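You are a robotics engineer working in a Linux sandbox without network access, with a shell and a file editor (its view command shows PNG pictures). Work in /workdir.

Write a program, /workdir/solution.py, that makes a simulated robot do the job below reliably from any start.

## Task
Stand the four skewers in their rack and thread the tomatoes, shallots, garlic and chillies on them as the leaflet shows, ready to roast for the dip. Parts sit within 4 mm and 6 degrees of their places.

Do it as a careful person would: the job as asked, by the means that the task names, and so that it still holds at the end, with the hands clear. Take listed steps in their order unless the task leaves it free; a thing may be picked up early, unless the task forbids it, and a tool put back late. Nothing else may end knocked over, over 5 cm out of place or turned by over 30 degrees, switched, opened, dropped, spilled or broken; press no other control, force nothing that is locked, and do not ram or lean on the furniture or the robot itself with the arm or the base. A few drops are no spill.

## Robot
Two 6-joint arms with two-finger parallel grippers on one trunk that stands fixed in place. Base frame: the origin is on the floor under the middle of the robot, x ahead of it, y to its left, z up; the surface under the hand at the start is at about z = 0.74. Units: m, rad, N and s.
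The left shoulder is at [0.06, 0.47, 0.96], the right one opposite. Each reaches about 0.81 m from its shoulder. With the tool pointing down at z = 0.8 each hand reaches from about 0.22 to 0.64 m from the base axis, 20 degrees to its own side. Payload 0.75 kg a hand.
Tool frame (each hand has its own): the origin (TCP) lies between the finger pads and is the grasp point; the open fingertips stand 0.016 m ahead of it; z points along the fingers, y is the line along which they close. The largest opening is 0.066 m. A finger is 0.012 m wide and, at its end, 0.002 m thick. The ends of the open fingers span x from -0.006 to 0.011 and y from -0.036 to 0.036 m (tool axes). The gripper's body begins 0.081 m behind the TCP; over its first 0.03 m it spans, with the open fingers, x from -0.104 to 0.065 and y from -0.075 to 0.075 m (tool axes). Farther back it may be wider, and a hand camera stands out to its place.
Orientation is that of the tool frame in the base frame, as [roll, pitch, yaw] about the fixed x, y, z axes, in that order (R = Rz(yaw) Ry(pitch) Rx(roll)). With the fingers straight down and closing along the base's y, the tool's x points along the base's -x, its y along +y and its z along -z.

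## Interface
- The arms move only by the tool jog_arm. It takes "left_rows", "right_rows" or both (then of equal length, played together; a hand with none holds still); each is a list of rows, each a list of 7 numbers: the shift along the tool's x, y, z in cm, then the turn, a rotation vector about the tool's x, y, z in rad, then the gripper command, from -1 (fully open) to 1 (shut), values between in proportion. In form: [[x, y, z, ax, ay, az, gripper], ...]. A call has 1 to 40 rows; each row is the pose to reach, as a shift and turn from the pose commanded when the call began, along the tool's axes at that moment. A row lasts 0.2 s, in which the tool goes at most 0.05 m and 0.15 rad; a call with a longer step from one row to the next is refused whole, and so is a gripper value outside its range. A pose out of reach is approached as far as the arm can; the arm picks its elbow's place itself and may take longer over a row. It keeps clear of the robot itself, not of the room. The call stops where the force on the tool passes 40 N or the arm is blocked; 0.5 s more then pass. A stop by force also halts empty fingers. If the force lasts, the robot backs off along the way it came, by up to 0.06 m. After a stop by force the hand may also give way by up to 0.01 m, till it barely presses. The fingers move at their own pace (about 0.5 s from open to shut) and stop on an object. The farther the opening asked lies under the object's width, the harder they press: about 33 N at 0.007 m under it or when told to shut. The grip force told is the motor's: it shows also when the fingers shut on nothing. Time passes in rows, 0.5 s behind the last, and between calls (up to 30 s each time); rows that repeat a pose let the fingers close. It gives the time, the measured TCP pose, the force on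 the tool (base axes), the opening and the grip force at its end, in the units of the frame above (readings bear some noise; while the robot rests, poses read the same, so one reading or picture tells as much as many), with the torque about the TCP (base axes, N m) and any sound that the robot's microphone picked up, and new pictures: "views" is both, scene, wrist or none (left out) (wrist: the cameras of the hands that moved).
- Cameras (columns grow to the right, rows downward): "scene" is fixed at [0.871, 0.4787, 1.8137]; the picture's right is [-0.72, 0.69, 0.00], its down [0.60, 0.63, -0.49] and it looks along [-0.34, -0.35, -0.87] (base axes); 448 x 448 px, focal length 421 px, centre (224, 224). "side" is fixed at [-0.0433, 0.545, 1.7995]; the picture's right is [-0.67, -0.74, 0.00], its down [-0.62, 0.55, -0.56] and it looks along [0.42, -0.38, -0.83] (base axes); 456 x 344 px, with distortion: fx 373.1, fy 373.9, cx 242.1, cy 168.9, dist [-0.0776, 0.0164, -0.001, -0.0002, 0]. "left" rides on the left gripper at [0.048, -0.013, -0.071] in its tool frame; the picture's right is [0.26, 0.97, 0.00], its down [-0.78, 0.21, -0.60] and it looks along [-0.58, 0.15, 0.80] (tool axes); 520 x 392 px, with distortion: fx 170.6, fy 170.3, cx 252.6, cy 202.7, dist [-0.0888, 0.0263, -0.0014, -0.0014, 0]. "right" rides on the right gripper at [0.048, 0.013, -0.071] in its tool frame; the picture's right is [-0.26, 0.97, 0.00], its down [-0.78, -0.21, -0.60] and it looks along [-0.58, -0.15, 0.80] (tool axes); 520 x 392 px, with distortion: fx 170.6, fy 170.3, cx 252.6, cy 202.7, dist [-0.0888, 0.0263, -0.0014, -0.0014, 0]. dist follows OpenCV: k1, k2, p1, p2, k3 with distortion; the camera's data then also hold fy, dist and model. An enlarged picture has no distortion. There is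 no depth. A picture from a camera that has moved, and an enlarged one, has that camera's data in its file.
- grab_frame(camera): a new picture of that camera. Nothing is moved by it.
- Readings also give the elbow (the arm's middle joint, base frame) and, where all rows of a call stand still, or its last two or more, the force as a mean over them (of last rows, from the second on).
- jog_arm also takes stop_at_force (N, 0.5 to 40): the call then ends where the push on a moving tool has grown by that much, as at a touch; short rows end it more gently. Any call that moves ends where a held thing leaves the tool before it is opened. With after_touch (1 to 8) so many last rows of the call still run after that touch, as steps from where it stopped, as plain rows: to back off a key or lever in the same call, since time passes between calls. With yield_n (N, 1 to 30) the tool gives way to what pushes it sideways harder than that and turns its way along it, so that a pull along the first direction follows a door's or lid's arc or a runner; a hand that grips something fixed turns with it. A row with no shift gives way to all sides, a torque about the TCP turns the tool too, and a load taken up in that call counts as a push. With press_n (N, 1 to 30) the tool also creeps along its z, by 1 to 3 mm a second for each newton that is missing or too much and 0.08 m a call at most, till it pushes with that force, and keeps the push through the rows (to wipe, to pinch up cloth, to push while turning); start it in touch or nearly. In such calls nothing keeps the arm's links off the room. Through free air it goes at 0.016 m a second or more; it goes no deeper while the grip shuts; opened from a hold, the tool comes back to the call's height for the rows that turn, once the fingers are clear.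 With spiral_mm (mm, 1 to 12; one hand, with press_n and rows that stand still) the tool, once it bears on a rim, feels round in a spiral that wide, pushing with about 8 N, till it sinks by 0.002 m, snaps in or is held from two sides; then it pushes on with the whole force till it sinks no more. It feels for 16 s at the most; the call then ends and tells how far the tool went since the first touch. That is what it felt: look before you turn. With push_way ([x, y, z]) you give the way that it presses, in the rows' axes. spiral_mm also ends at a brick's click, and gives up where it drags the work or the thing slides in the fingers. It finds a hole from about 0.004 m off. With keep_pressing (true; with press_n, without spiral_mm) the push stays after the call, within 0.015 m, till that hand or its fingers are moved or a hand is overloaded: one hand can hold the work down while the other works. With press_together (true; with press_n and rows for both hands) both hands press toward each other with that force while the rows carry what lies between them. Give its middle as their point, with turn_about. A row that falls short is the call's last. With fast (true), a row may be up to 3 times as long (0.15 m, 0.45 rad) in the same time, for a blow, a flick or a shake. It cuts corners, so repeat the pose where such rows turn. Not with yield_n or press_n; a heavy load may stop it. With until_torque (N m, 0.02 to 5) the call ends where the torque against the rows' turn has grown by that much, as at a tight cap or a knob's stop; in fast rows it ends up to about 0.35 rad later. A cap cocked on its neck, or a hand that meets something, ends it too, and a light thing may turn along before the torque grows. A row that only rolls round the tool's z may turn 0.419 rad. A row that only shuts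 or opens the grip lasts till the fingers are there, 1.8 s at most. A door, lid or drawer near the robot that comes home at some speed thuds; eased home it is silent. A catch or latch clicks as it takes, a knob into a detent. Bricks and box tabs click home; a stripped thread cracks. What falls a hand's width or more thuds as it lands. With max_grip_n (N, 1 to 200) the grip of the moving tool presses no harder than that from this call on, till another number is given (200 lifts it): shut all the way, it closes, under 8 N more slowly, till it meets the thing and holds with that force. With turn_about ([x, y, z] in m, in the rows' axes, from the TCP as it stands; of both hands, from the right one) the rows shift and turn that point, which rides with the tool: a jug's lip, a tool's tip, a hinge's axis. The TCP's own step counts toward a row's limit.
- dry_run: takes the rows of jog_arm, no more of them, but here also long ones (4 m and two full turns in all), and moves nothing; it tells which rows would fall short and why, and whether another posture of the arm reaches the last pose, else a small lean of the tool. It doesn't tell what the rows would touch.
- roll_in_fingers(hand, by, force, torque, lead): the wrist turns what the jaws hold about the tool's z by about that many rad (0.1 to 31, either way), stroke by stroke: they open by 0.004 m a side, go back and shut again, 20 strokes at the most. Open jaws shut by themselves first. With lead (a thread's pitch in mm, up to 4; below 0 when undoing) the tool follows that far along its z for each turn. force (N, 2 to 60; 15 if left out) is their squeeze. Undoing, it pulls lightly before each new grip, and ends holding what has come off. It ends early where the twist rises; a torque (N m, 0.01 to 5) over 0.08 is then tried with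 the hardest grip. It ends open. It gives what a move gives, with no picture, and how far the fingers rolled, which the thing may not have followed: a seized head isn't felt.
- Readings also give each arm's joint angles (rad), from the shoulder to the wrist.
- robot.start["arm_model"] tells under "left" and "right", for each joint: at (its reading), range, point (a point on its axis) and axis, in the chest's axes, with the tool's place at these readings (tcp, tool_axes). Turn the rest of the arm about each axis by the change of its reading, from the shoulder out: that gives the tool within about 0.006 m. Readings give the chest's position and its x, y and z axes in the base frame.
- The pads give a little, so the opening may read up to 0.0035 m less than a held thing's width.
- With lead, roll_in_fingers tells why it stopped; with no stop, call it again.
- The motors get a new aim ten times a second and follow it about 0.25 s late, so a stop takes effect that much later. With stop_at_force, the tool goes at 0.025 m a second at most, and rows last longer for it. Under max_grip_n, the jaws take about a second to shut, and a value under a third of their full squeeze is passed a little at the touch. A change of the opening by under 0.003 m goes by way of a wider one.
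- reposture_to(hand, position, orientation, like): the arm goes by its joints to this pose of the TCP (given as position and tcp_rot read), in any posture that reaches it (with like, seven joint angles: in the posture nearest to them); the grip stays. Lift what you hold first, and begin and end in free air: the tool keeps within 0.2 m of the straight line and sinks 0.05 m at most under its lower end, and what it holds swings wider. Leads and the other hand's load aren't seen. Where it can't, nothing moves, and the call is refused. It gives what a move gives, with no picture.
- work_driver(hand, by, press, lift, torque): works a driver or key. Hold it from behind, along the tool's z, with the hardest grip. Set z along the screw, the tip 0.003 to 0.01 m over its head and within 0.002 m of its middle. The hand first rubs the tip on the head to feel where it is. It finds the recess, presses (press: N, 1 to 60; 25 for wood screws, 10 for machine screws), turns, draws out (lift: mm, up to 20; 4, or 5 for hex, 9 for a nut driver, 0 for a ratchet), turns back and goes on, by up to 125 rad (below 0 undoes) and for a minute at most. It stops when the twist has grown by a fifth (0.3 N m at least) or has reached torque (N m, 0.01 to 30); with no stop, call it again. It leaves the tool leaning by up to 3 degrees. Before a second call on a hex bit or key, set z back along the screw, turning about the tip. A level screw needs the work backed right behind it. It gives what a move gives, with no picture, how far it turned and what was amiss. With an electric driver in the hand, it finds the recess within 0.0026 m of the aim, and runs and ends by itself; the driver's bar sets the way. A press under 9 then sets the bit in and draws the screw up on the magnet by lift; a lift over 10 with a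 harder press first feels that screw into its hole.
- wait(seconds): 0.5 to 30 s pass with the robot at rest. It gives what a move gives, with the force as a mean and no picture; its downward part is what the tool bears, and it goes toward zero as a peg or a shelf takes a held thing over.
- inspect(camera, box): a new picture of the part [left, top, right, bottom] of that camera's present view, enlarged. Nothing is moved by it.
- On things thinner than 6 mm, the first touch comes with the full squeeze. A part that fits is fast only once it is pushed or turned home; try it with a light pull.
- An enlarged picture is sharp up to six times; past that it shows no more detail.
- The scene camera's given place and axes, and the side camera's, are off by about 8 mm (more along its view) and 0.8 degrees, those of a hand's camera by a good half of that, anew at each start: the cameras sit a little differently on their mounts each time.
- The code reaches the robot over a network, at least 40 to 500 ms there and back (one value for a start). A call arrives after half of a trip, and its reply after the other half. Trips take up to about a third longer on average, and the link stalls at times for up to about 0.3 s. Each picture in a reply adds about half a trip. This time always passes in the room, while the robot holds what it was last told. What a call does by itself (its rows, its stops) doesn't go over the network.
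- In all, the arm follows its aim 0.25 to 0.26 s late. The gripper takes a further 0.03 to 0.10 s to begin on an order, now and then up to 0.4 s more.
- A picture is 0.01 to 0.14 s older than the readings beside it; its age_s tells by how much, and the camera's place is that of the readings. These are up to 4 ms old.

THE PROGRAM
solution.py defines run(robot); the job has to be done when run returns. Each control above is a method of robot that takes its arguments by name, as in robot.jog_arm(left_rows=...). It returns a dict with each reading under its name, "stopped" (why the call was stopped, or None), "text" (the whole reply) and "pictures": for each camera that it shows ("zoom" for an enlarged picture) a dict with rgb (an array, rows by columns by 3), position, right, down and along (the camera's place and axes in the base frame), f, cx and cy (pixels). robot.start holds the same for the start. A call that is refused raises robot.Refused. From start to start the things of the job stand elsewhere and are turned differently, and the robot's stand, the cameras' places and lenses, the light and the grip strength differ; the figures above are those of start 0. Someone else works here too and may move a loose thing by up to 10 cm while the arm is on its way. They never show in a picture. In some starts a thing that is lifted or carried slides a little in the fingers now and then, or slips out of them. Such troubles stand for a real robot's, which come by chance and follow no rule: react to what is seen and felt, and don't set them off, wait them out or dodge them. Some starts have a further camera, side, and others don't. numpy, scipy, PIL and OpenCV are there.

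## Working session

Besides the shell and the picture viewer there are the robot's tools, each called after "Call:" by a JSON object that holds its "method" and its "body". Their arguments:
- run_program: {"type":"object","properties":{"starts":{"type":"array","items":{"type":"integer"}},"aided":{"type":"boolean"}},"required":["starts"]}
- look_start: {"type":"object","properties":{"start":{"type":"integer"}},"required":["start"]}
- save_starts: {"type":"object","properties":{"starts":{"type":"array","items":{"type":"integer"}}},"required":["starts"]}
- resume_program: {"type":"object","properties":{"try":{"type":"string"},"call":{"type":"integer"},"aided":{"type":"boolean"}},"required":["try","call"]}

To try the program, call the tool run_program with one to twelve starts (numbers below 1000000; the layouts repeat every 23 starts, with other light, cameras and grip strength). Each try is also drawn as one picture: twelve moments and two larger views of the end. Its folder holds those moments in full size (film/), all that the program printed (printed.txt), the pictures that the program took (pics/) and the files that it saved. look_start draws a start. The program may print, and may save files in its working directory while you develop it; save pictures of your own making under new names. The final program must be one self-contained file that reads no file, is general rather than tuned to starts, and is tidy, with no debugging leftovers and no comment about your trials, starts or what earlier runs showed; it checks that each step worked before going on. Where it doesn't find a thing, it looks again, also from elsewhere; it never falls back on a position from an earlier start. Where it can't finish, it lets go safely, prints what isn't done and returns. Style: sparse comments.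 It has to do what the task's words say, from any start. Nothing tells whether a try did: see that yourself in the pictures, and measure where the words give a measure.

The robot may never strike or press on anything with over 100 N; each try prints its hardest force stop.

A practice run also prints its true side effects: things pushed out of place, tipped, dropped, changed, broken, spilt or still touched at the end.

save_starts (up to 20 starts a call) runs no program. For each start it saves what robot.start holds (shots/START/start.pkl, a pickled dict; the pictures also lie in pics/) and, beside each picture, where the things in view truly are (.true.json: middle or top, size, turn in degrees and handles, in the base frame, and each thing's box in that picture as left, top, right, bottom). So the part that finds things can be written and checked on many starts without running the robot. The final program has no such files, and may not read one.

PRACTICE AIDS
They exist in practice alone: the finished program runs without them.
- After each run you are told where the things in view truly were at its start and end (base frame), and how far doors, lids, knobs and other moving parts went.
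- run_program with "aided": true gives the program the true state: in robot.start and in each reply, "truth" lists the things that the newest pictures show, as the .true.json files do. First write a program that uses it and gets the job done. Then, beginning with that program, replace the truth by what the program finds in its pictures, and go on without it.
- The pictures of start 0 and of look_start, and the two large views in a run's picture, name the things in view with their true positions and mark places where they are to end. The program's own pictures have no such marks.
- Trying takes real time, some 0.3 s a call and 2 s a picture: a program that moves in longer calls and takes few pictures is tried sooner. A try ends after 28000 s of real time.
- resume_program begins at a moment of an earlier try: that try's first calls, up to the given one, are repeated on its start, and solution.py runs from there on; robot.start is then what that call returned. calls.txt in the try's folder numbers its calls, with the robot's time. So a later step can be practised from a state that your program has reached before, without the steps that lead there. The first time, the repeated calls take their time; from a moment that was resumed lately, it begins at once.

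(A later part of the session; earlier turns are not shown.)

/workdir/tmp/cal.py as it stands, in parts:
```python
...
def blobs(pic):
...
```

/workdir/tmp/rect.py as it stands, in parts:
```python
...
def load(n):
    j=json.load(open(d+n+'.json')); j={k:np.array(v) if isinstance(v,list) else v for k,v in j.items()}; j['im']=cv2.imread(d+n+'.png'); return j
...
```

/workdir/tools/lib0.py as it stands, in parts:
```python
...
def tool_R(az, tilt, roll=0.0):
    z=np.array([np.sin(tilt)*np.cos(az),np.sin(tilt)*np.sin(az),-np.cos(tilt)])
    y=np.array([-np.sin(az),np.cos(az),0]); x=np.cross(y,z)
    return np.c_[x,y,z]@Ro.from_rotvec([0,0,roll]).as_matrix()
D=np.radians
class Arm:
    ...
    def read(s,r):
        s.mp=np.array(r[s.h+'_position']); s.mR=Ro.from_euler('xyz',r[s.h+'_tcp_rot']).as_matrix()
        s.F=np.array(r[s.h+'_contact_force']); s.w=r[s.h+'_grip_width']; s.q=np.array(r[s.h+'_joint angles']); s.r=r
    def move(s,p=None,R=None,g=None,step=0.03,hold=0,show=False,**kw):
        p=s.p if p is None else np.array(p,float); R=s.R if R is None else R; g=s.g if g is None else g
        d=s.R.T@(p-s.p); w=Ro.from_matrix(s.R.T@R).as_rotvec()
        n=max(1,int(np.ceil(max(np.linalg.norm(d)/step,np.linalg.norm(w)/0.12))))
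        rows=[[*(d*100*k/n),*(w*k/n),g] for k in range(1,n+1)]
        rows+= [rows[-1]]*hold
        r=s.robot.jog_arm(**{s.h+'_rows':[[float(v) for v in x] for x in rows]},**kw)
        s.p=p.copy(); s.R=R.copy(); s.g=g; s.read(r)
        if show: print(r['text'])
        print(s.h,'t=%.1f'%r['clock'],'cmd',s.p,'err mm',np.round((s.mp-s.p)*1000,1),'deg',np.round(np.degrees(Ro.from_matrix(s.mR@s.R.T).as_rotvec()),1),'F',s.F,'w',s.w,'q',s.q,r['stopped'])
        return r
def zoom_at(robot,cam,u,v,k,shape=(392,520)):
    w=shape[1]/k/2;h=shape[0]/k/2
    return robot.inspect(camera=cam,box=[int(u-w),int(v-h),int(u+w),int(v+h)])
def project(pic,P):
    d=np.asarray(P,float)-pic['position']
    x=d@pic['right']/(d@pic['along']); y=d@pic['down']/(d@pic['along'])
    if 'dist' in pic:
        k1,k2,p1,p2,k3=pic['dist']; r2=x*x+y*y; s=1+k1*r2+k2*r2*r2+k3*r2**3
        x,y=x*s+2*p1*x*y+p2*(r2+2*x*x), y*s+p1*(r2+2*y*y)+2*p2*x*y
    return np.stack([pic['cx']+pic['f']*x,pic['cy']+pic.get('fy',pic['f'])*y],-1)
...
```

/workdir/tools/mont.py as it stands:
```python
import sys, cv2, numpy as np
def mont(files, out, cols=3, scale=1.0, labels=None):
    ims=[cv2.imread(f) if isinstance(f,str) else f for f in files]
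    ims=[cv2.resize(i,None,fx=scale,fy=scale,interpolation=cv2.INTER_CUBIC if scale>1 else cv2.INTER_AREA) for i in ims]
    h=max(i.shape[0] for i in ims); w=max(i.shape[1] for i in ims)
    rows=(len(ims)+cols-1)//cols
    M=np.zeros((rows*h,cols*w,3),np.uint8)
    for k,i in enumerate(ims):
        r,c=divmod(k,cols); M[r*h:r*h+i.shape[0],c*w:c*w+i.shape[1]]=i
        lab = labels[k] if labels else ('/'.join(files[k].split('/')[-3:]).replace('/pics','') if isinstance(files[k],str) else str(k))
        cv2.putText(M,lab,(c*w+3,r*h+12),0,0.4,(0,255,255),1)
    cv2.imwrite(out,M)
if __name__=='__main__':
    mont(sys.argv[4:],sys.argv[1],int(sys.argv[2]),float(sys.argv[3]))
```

```bash
cd /workdir; cat > tmp/cal2.py << 'EOF'
import sys; sys.path.insert(0,'tools')
src=open('tmp/cal.py').read().split('for s in (0,6,9,12)')[0]; exec(src)
def Rz(a): c,s=np.cos(a),np.sin(a); o=np.zeros_like(a); return np.moveaxis(np.array([[c,-s,o],[s,c,o],[o,o,o+1]]),(0,1),(-2,-1))
def Ry(a): c,s=np.cos(a),np.sin(a); o=np.zeros_like(a); return np.moveaxis(np.array([[c,o,s],[o,o+1,o],[-s,o,c]]),(0,1),(-2,-1))
S=np.array([0.06,0.47,0.96]); L1,L2,L3,B=0.3059,0.3,0.1997,0.1963
def FK(q,dl=(0,0,0)):
    A=Rz(q[...,0]); F=A@Ry(q[...,1]+q[...,2]); R=F@Rz(q[...,3])@Ry(q[...,4])@Rz(q[...,5])
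    return S+(A@Ry(q[...,1]+B))[...,2]*(L1+dl[0])+F[...,2]*(L2+dl[1])+R[...,2]*(L3+dl[2]),R
def IK(p,R):
    w=p-L3*R[:,2]-S; d=np.linalg.norm(w); a1=np.arctan2(w[1],w[0])
    e=np.arccos((d*d-L1*L1-L2*L2)/(2*L1*L2)); u=np.arctan2(np.hypot(*w[:2]),w[2])-np.arctan2(L2*np.sin(e),L1+L2*np.cos(e))
    M=(Rz(a1)@Ry(u+e)).T@R
    return np.array([a1,u-B,e+B,np.arctan2(M[1,2],M[0,2]),np.arccos(M[2,2]),np.arctan2(M[2,1],-M[2,0])])
for s in (0,6,9,12):
    st,out=pickle.load(open(f'runs/009_start{s}/calib.pkl','rb'))
    T=[t for t in st['truth'] if t['name'] in('small tomato','shallot')]
    P=np.array([t['centre'] for t in T]); rad=np.array([0.019 if t['name']!='shallot' else 0.0145 for t in T])
    P[:,2]=[t['foot_top_z'][0]+(0.0165 if t['name']!='shallot' else 0.0135) for t in T]
    obs=[]; Q=[]; Cs=[]; cs=[];dq=[]
    for k,r in enumerate(out):
        pic=r['pictures']['left']; C=np.c_[pic['right'],pic['down'],pic['along']]
        Rm=Ro.from_euler('xyz',r['left_tcp_rot']).as_matrix(); q=IK(np.array(r['left_position']),Rm); Q.append(q)
        dq.append(np.abs(q)-np.abs(np.delete(r['left_joint angles'],2)))
        Cs.append(Rm.T@C); cs.append(Rm.T@(pic['position']-r['left_position']))
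        D_=(P-pic['position'])@C; dist=np.linalg.norm(D_,axis=1); D_/=dist[:,None]
        for n,a in blobs(pic):
            e=np.arccos(np.clip(D_@n,-1,1)); i=np.argmin(e)
            if e[i]<0.12 and abs(np.log(a*dist[i]/rad[i]))<0.2: obs.append((k,i,n))
    Q=np.array(Q); Cs=np.array(Cs); cs=np.array(cs)
    print('start',s,'cam in tool',cs.mean(0),cs.std(0)*1000,np.degrees(Ro.from_matrix(Cs@Cs[0].T).as_rotvec().std(0)))
    ks=np.array([o[0] for o in obs]); iis=np.array([o[1] for o in obs]); ns=np.array([o[2] for o in obs])
    Cm=Ro.from_matrix(Cs).mean().as_matrix()
    def run(name,sig,fixedcam=False,free=0.0003):
        sig=np.r_[sig,np.tile([free,free,0.0003],len(P))]+1e-9
        def res(y):
            x=y*sig; q=Q+x[6:12]
            q[:,1]+=x[12]*(np.sin(Q[:,1]+B)+0.6*np.sin(Q[:,1]+Q[:,2])); q[:,2]+=x[13]*np.sin(Q[:,1]+Q[:,2]); 
            _,R0=FK(Q); ax=(Rz(Q[:,0])@Ry(Q[:,1]+Q[:,2])@Rz(Q[:,3])); g=np.cross(R0[...,2],[0,0,-1.])
            q[:,4]+=x[14]*np.sum(g*ax[...,1],1); q[:,3]+=x[15]*np.sum(g*ax[...,2],1)
            p,R=FK(q,x[21:24]); Rb=Ro.from_rotvec([x[19],x[20],0]).as_matrix(); p=(p-S)@Rb.T+S+x[16:19]; R=Rb@R
            c=p+np.einsum('kij,kj->ki',R,(cs.mean(0)+0*cs if fixedcam else cs)+x[:3]); C=R@Ro.from_rotvec(x[3:6]).as_matrix()@(Cm if fixedcam else Cs)
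            d=np.einsum('ki,kij->kj',(P+x[24:].reshape(-1,3))[iis]-c[ks],C[ks]); e=(d-ns*np.linalg.norm(d,axis=1)[:,None])*1000
            return np.r_[e.ravel()/0.25,y]
        f=least_squares(res,np.zeros(len(sig)),loss='soft_l1',f_scale=2.5); x=f.x*sig
        e=np.linalg.norm(f.fun[:-len(sig)].reshape(-1,3),axis=1)*0.25
        print('  %-9s med %.2f p90 %.2f'%(name,np.median(e),np.percentile(e,90)),'cam',np.round(x[:3]*1000,1),np.round(np.degrees(x[3:6]),1),'dq',np.round(np.degrees(x[6:12]),1),'flex',np.round(np.degrees(x[12:16]),2),'base',np.round(x[16:19]*1000,1),np.round(np.degrees(x[19:21]),2),'len',np.round(x[21:24]*1000,1))
    def sg(fl,b,t,l): return np.r_[[0.004]*3,[0.007]*3,[0.03]*6,[fl]*4,[b]*3,[t]*2,[l]*3]
    run('shift',sg(0,0.005,0,0)); run('shift fc',sg(0,0.005,0,0),True); run('sh+flex',sg(0.01,0.005,0,0)); run('tilt+len',sg(0.01,0,0.01,0.004)); run('all',sg(0.01,0.005,0.01,0.004)); run('free',sg(0.01,0.005,0,0),free=0.02)
EOF
python3 tmp/cal2.py; python3 - << 'EOF'
import json,glob
for s in range(20):
    T={}
    for f in glob.glob(f'/workdir/shots/{s}/pics/*.true.json'):
        for t in json.load(open(f))['things']:
            if t['tilt']: T[tuple(t['centre'])]=(t['name'],t['tilt'])
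    if T: print(s,T)
EOF
```

```text
start 0 cam in tool [ 0.0479 -0.0128 -0.0724] [0.3735 0.1487 0.1321] [0.0503 0.0436 0.0343]
  shift     med 0.25 p90 0.48 cam [-0.7  1.1  2.9] [ 0.1 -0.  -0. ] dq [ 0.5  0.1  0.  -1.6  0.2 -1.2] flex [ 0.  0. -0.  0.] base [ 0.9  1.5 -1.2] [-0. -0.] len [0. 0. 0.]
  shift fc  med 0.31 p90 0.65 cam [-0.5  1.1  4. ] [ 0.1  0.  -0.1] dq [ 0.5  0.   0.  -1.6  0.2 -1.2] flex [ 0. -0. -0. -0.] base [ 1.2  1.7 -0.2] [-0. -0.] len [-0. -0.  0.]
  sh+flex   med 0.24 p90 0.48 cam [-0.9  0.9  2.2] [ 0.1  0.  -0. ] dq [ 0.5 -0.2  0.  -1.6  0.1 -1.2] flex [ 0.08  0.07 -0.02 -0.15] base [ 0.9  1.5 -2.5] [ 0. -0.] len [-0. -0.  0.]
  tilt+len  med 0.26 p90 0.54 cam [-0.8  1.2  1.9] [ 0.1 -0.  -0. ] dq [ 0.7  0.1 -0.1 -1.6  0.1 -1.2] flex [-0.03  0.1   0.21  0.06] base [0. 0. 0.] [ 0.06 -0.07] len [-0.3 -0.1  1.9]
  all       med 0.23 p90 0.49 cam [-0.8  0.8  0.6] [ 0. -0. -0.] dq [ 0.5 -0.1  0.1 -1.6  0.2 -1.2] flex [-0.02 -0.11 -0.14 -0.28] base [ 1.8  1.7 -3.5] [-0.08  0.16] len [-0.4 -1.3  0.6]
  free      med 0.22 p90 0.47 cam [-0.8  0.9  2.2] [ 0.1  0.  -0. ] dq [ 0.5 -0.1  0.1 -1.6  0.2 -1.2] flex [ 0.03  0.01 -0.02 -0.16] base [ 0.2  0.6 -2.4] [-0. -0.] len [ 0. -0.  0.]
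start 6 cam in tool [ 0.0478 -0.0128 -0.072 ] [0.2897 0.1967 0.188 ] [0.0547 0.0487 0.0389]
  shift     med 0.20 p90 0.48 cam [ 4.6 -0.6 -5.9] [ 0.  -0.2  0.1] dq [-0.1 -0.2  0.2  0.3  0.8  0.7] flex [0. 0. 0. 0.] base [ 3.6  0.6 -2.4] [ 0. -0.] len [-0.  0. -0.]
  shift fc  med 0.30 p90 0.63 cam [ 4.8 -0.7 -4.7] [ 0.  -0.2  0. ] dq [-0.1 -0.1  0.1  0.2  0.8  0.7] flex [ 0. -0. -0. -0.] base [ 3.9  0.9 -0.7] [ 0. -0.] len [-0. -0. -0.]
  sh+flex   med 0.20 p90 0.38 cam [ 4.8 -0.6 -4.5] [ 0.  -0.2  0. ] dq [-0.1 -0.1  0.1  0.3  0.7  0.7] flex [-0.02  0.11  0.25  0.15] base [ 3.3  0.6 -0.4] [0. 0.] len [0. 0. 0.]
  tilt+len  med 0.19 p90 0.53 cam [ 4.6 -0.5 -1.6] [ 0.  -0.2  0. ] dq [-0.   0.1  0.   0.3  0.7  0.8] flex [0.01 0.24 0.36 0.27] base [0. 0. 0.] [-0.02 -0.32] len [ 1.2  1.7 -1.6]
  all       med 0.20 p90 0.36 cam [ 4.8 -0.6 -2.3] [ 0.  -0.2  0. ] dq [-0.1 -0.2  0.1  0.3  0.7  0.7] flex [0.02 0.12 0.17 0.1 ] base [ 3.2  0.7 -0.2] [0.   0.12] len [ 0.7  0.2 -2.3]
  free      med 0.19 p90 0.38 cam [ 4.7 -0.6 -4.6] [ 0.  -0.2  0. ] dq [-0.  -0.2  0.1  0.3  0.7  0.7] flex [0.03 0.19 0.22 0.15] base [ 1.1 -0.2 -0.6] [-0. -0.] len [-0.  0.  0.]
start 9 cam in tool [ 0.0479 -0.0127 -0.0718] [0.2799 0.1618 0.1313] [0.0336 0.0487 0.0379]
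  shift     med 0.24 p90 0.42 cam [ 1.6 -1.   2.2] [-0.2 -0.3 -0. ] dq [-0.6  0.5 -0.2  2.  -0.9 -1.2] flex [ 0. -0.  0.  0.] base [-2.2 -1.2  0.8] [ 0. -0.] len [-0.  0. -0.]
  shift fc  med 0.27 p90 0.48 cam [ 2.1 -1.2  3.5] [-0.2 -0.3 -0.1] dq [-0.5  0.5 -0.2  2.  -0.9 -1.2] flex [ 0. -0. -0. -0.] base [-2.3 -1.3  2. ] [0. 0.] len [ 0. -0. -0.]
  sh+flex   med 0.21 p90 0.42 cam [ 1.5 -1.1  1.7] [-0.2 -0.2 -0. ] dq [-0.6  0.7 -0.2  2.  -0.9 -1.2] flex [-0.11 -0.11  0.01 -0.12] base [-2.9 -1.1  0.8] [-0. -0.] len [ 0. -0. -0.]
  tilt+len  med 0.24 p90 0.47 cam [ 1.6 -1.2  0.2] [-0.2 -0.3 -0. ] dq [-0.7  0.7 -0.1  2.  -0.8 -1.2] flex [-0.16 -0.25 -0.13 -0.21] base [-0. -0.  0.] [-0.02  0.18] len [-1.1 -1.6  0.2]
  all       med 0.22 p90 0.41 cam [ 1.4 -1.   1. ] [-0.2 -0.2 -0. ] dq [-0.6  0.8 -0.2  2.  -0.9 -1.2] flex [-0.12 -0.07  0.07 -0.04] base [-3.8 -1.3 -0.8] [ 0.03 -0.36] len [-0.4 -0.1  1. ]
  free      med 0.21 p90 0.42 cam [ 1.5 -1.1  1.7] [-0.2 -0.2 -0. ] dq [-0.6  0.7 -0.2  2.  -0.9 -1.2] flex [-0.12 -0.12  0.02 -0.12] base [-0.9 -0.4  0.9] [-0.  0.] len [-0. -0. -0.]
start 12 cam in tool [ 0.0478 -0.0127 -0.0723] [0.3717 0.1668 0.2386] [0.0404 0.0298 0.0377]
  shift     med 0.27 p90 0.49 cam [1.4 1.3 3.8] [-0.8 -0.4 -0.1] dq [ 0.8 -0.4  0.  -2.4  2.5 -2. ] flex [ 0. -0.  0.  0.] base [ 7.2  0.9 -4.6] [0. 0.] len [-0.  0. -0.]
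  shift fc  med 0.35 p90 0.68 cam [1.7 1.2 5.3] [-0.8 -0.4 -0.1] dq [ 0.8 -0.4  0.1 -2.4  2.5 -1.9] flex [ 0. -0. -0.  0.] base [ 7.3  1.1 -3.1] [-0.  0.] len [-0.  0.  0.]
  sh+flex   med 0.26 p90 0.48 cam [1.4 1.1 4.7] [-0.9 -0.4 -0.1] dq [ 0.8 -0.7  0.  -2.4  2.5 -2. ] flex [0.13 0.25 0.1  0.16] base [ 7.8  0.8 -4.2] [0. 0.] len [-0. -0.  0.]
  tilt+len  med 0.36 p90 0.63 cam [0.5 1.1 4.5] [-0.9 -0.2 -0.1] dq [ 1.   0.2 -0.5 -2.4  2.3 -2. ] flex [0.18 0.89 0.79 0.75] base [-0. -0.  0.] [-0.11 -1.32] len [0.5 5.4 4.5]
  all       med 0.26 p90 0.40 cam [1.5 1.3 2.4] [-0.8 -0.4 -0.1] dq [ 0.8 -0.9  0.1 -2.4  2.5 -2. ] flex [0.18 0.28 0.21 0.19] base [ 9.6  1.9 -0.8] [-0.36  0.46] len [-0.5  1.2  2.4]
  free      med 0.27 p90 0.43 cam [1.5 1.2 3.8] [-0.8 -0.4 -0.1] dq [ 0.8 -0.6  0.1 -2.4  2.5 -2. ] flex [ 0.03  0.04 -0.01  0.  ] base [ 2.3  0.2 -4.9] [0. 0.] len [ 0.  0. -0.]
3 {(0.52, 0.52, 0.758): ('small tomato', 10)}
7 {(0.696, 0.3, 0.757): ('small tomato', 4)}
19 {(0.595, 0.211, 0.762): ('small tomato', 2)}
```

```bash
cd /workdir
cat > tmp/e5.py << 'EOF'
def run(robot):
    L=Arm(robot,'left'); Rr=Arm(robot,'right')
    out=[]; T=robot.start['truth']
    def keep(tag,r): out.append((tag,{k:v for k,v in r.items() if k not in('text','truth')}))
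    def look(A,tag,P,az,el,dist,k,g=None):
        P=np.array(P); c=P+dist*np.array([-np.cos(az)*np.cos(el),-np.sin(az)*np.cos(el),np.sin(el)])
        R=tool_R(az,np.pi/2-el-D(12)); p=c-R@np.array([0.048,-0.013 if A.h=='left' else 0.013,-0.072])
        r=A.move(p,R,step=0.04,hold=1,views='wrist'); keep(tag+'_full',r)
        u,v=project(r['pictures'][A.h],P); u=np.clip(u,260/k+1,519-260/k); v=np.clip(v,196/k+1,391-196/k)
        z=zoom_at(robot,A.h,u,v,k); keep(tag,z)
    for A in (L,Rr):
        for g in (-1,0,1,-1):
            r=A.move(g=g,hold=2,views='wrist'); keep(f'fing_{A.h}_{g}',r)
            keep(f'fingz_{A.h}_{g}',zoom_at(robot,A.h,260,180,2.6))
    Rr.move([0.3,-0.4,1.05],tool_R(D(0),D(0)))
    get=lambda n,i:[t for t in T if t['name']==n][i]['centre']
    for n,i in (('small tomato',2),('shallot',0),('garlic clove',0)):
        for az,el in ((-20,88),(-20,45),(-90,45),(40,45)):
            look(L,f'{n[:7]}_{az}_{el}',get(n,i),D(az),D(el),0.16,6)
    rk=np.array(get('skewer rack',0))
    look(L,'rack_a',rk,D(-10),D(85),0.25,2); look(L,'rack_b',rk,D(-10),D(50),0.22,2); look(L,'sock_a',rk+[0,0.035,0.016],D(-20),D(85),0.14,5); look(L,'sock_b',rk+[0,0.105,0.01],D(-20),D(45),0.15,4)
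    look(L,'tray',[0.45,0.37,0.745],D(0),D(85),0.36,1.2)
    L.move([0.3,0.4,1.05],tool_R(D(0),D(0)))
    for i in (0,2):
        sk=np.array(get('skewer',i))
        look(Rr,f'sk{i}a',sk,D(0),D(35),0.2,2.6); look(Rr,f'sk{i}b',sk,D(50),D(50),0.25,3.5)
    look(Rr,'tip',sk+[0,0,0.07],D(10),D(35),0.14,6); look(Rr,'guard',sk+[0,0,-0.045],D(10),D(35),0.15,4)
    look(Rr,'board',[0.5,-0.28,0.745],D(0),D(85),0.36,1.2)
    for az,el in ((20,88),(20,45),(-40,45),(80,45)):
        look(Rr,f'chilli_{az}_{el}',CH,D(az),D(el),0.16,4.5)
    pickle.dump((robot.start,out),open('geo.pkl','wb'))
EOF
python3 - << 'EOF'
import pickle,numpy as np
st=pickle.load(open('/workdir/shots/9/start.pkl','rb')); p=st['pictures']['scene']
for u,v in [(688-448,1068-896),(699-448,1082-896),(577-448,1107-896),(580-448,1023-896)]:
    d=p['along']+p['right']*(u-p['cx'])/p['f']+p['down']*(v-p['cy'])/p['f']; print(p['position']+d*(0.747-p['position'][2])/d[2])
EOF
```

```text
[ 0.31234271 -0.11961993  0.747     ]
[ 0.30822046 -0.04895709  0.747     ]
[ 0.64964039 -0.06601455  0.747     ]
[ 0.54183387 -0.46088938  0.747     ]
```

```bash
cd /workdir; (cat tools/lib0.py | sed "s/^        print(s.h,/        if show: print(s.h,/"; echo "CH=[0.31,-0.049,0.747]"; cat tmp/e5.py) > solution.py
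```

```text
(no output)
```

Call:
{"method": "run_program", "body": {"starts": [9], "aided": true}}

```text
start 9: the program ran to its end; ended at 106 s after 74 calls; force stops 2, the hardest at 48 N; side effects: none; picture: runs/010_start9/film.png
truly, at the start (base frame, m): skewer rack middle [0.488, 0.023, 0.756], turned -88.0 degrees; skewer middle [0.527, -0.18, 0.826], turned -90.0 degrees; skewer middle [0.527, -0.24, 0.826], turned -90.0 degrees; skewer middle [0.527, -0.3, 0.826], turned -90.0 degrees; skewer middle [0.527, -0.36, 0.826], turned -90.0 degrees; small tomato middle [0.565, 0.575, 0.756], turned 88.0 degrees; small tomato middle [0.383, 0.169, 0.756], turned 95.0 degrees; small tomato middle [0.403, 0.367, 0.761], turned 41.0 degrees; small tomato middle [0.493, 0.334, 0.761], turned -171.0 degrees; shallot middle [0.434, 0.543, 0.753], turned -92.0 degrees; shallot middle [0.704, 0.419, 0.753], turned -33.0 degrees; shallot middle [0.684, 0.32, 0.753], turned 88.0 degrees; shallot middle [0.607, 0.142, 0.753], turned -54.0 degrees; garlic clove middle [0.566, 0.286, 0.753], turned -141.0 degrees; garlic clove middle [0.342, 0.096, 0.748], turned 147.0 degrees; garlic clove middle [0.331, 0.529, 0.748], turned -15.0 degrees
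truly, at the end (base frame, m): skewer rack middle [0.493, 0.052, 0.756], turned -85.0 degrees; skewer middle [0.57, -0.129, 0.826], turned -78.0 degrees; skewer middle [0.576, -0.189, 0.826], turned -74.0 degrees; skewer middle [0.581, -0.248, 0.826], turned -75.0 degrees; skewer middle [0.587, -0.308, 0.826], turned -79.0 degrees; small tomato middle [0.565, 0.575, 0.756], turned 88.0 degrees; small tomato middle [0.383, 0.169, 0.756], turned 95.0 degrees; small tomato middle [0.403, 0.367, 0.761], turned 41.0 degrees; small tomato middle [0.493, 0.334, 0.761], turned -171.0 degrees; shallot middle [0.434, 0.543, 0.753], turned -92.0 degrees; shallot middle [0.704, 0.419, 0.753], turned -33.0 degrees; shallot middle [0.684, 0.32, 0.753], turned 88.0 degrees; shallot middle [0.607, 0.142, 0.753], turned -54.0 degrees; garlic clove middle [0.566, 0.286, 0.753], turned -141.0 degrees; garlic clove middle [0.342, 0.096, 0.748], turned 147.0 degrees; garlic clove middle [0.331, 0.529, 0.748], turned -15.0 degrees
```

```bash
cd /workdir; cat > tmp/show.py << 'EOF'
import sys,pickle,cv2,glob; sys.path.insert(0,'tools')
from mont import mont
st,out=pickle.load(open(sorted(glob.glob('runs/*/geo.pkl'))[-1],'rb'))
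z=[(t,r['pictures']['zoom']['rgb'][...,::-1].copy()) for t,r in out if 'zoom' in r['pictures']]
print([t for t,_ in z])
a=z[6:18]+z[-4:]; mont([i for _,i in a],'tmp/a.png',4,0.75,[t for t,_ in a])
a=z[18:-4]; mont([i for _,i in a],'tmp/b.png',4,0.9,[t for t,_ in a])
a=z[:6]; mont([i for _,i in a],'tmp/c.png',3,0.8,[t for t,_ in a])
EOF
python3 tmp/show.py
```

```text
['fingz_left_-1', 'fingz_left_0', 'fingz_left_1', 'fingz_left_-1', 'fingz_right_-1', 'fingz_right_0', 'fingz_right_1', 'fingz_right_-1', 'small t_-20_88', 'small t_-20_45', 'small t_-90_45', 'small t_40_45', 'shallot_-20_88', 'shallot_-20_45', 'shallot_-90_45', 'shallot_40_45', 'garlic _-20_88', 'garlic _-20_45', 'garlic _-90_45', 'garlic _40_45', 'rack_a', 'rack_b', 'sock_a', 'sock_b', 'tray', 'sk0a', 'sk0b', 'sk2a', 'sk2b', 'tip', 'guard', 'board', 'chilli_20_88', 'chilli_20_45', 'chilli_-40_45', 'chilli_80_45']
```

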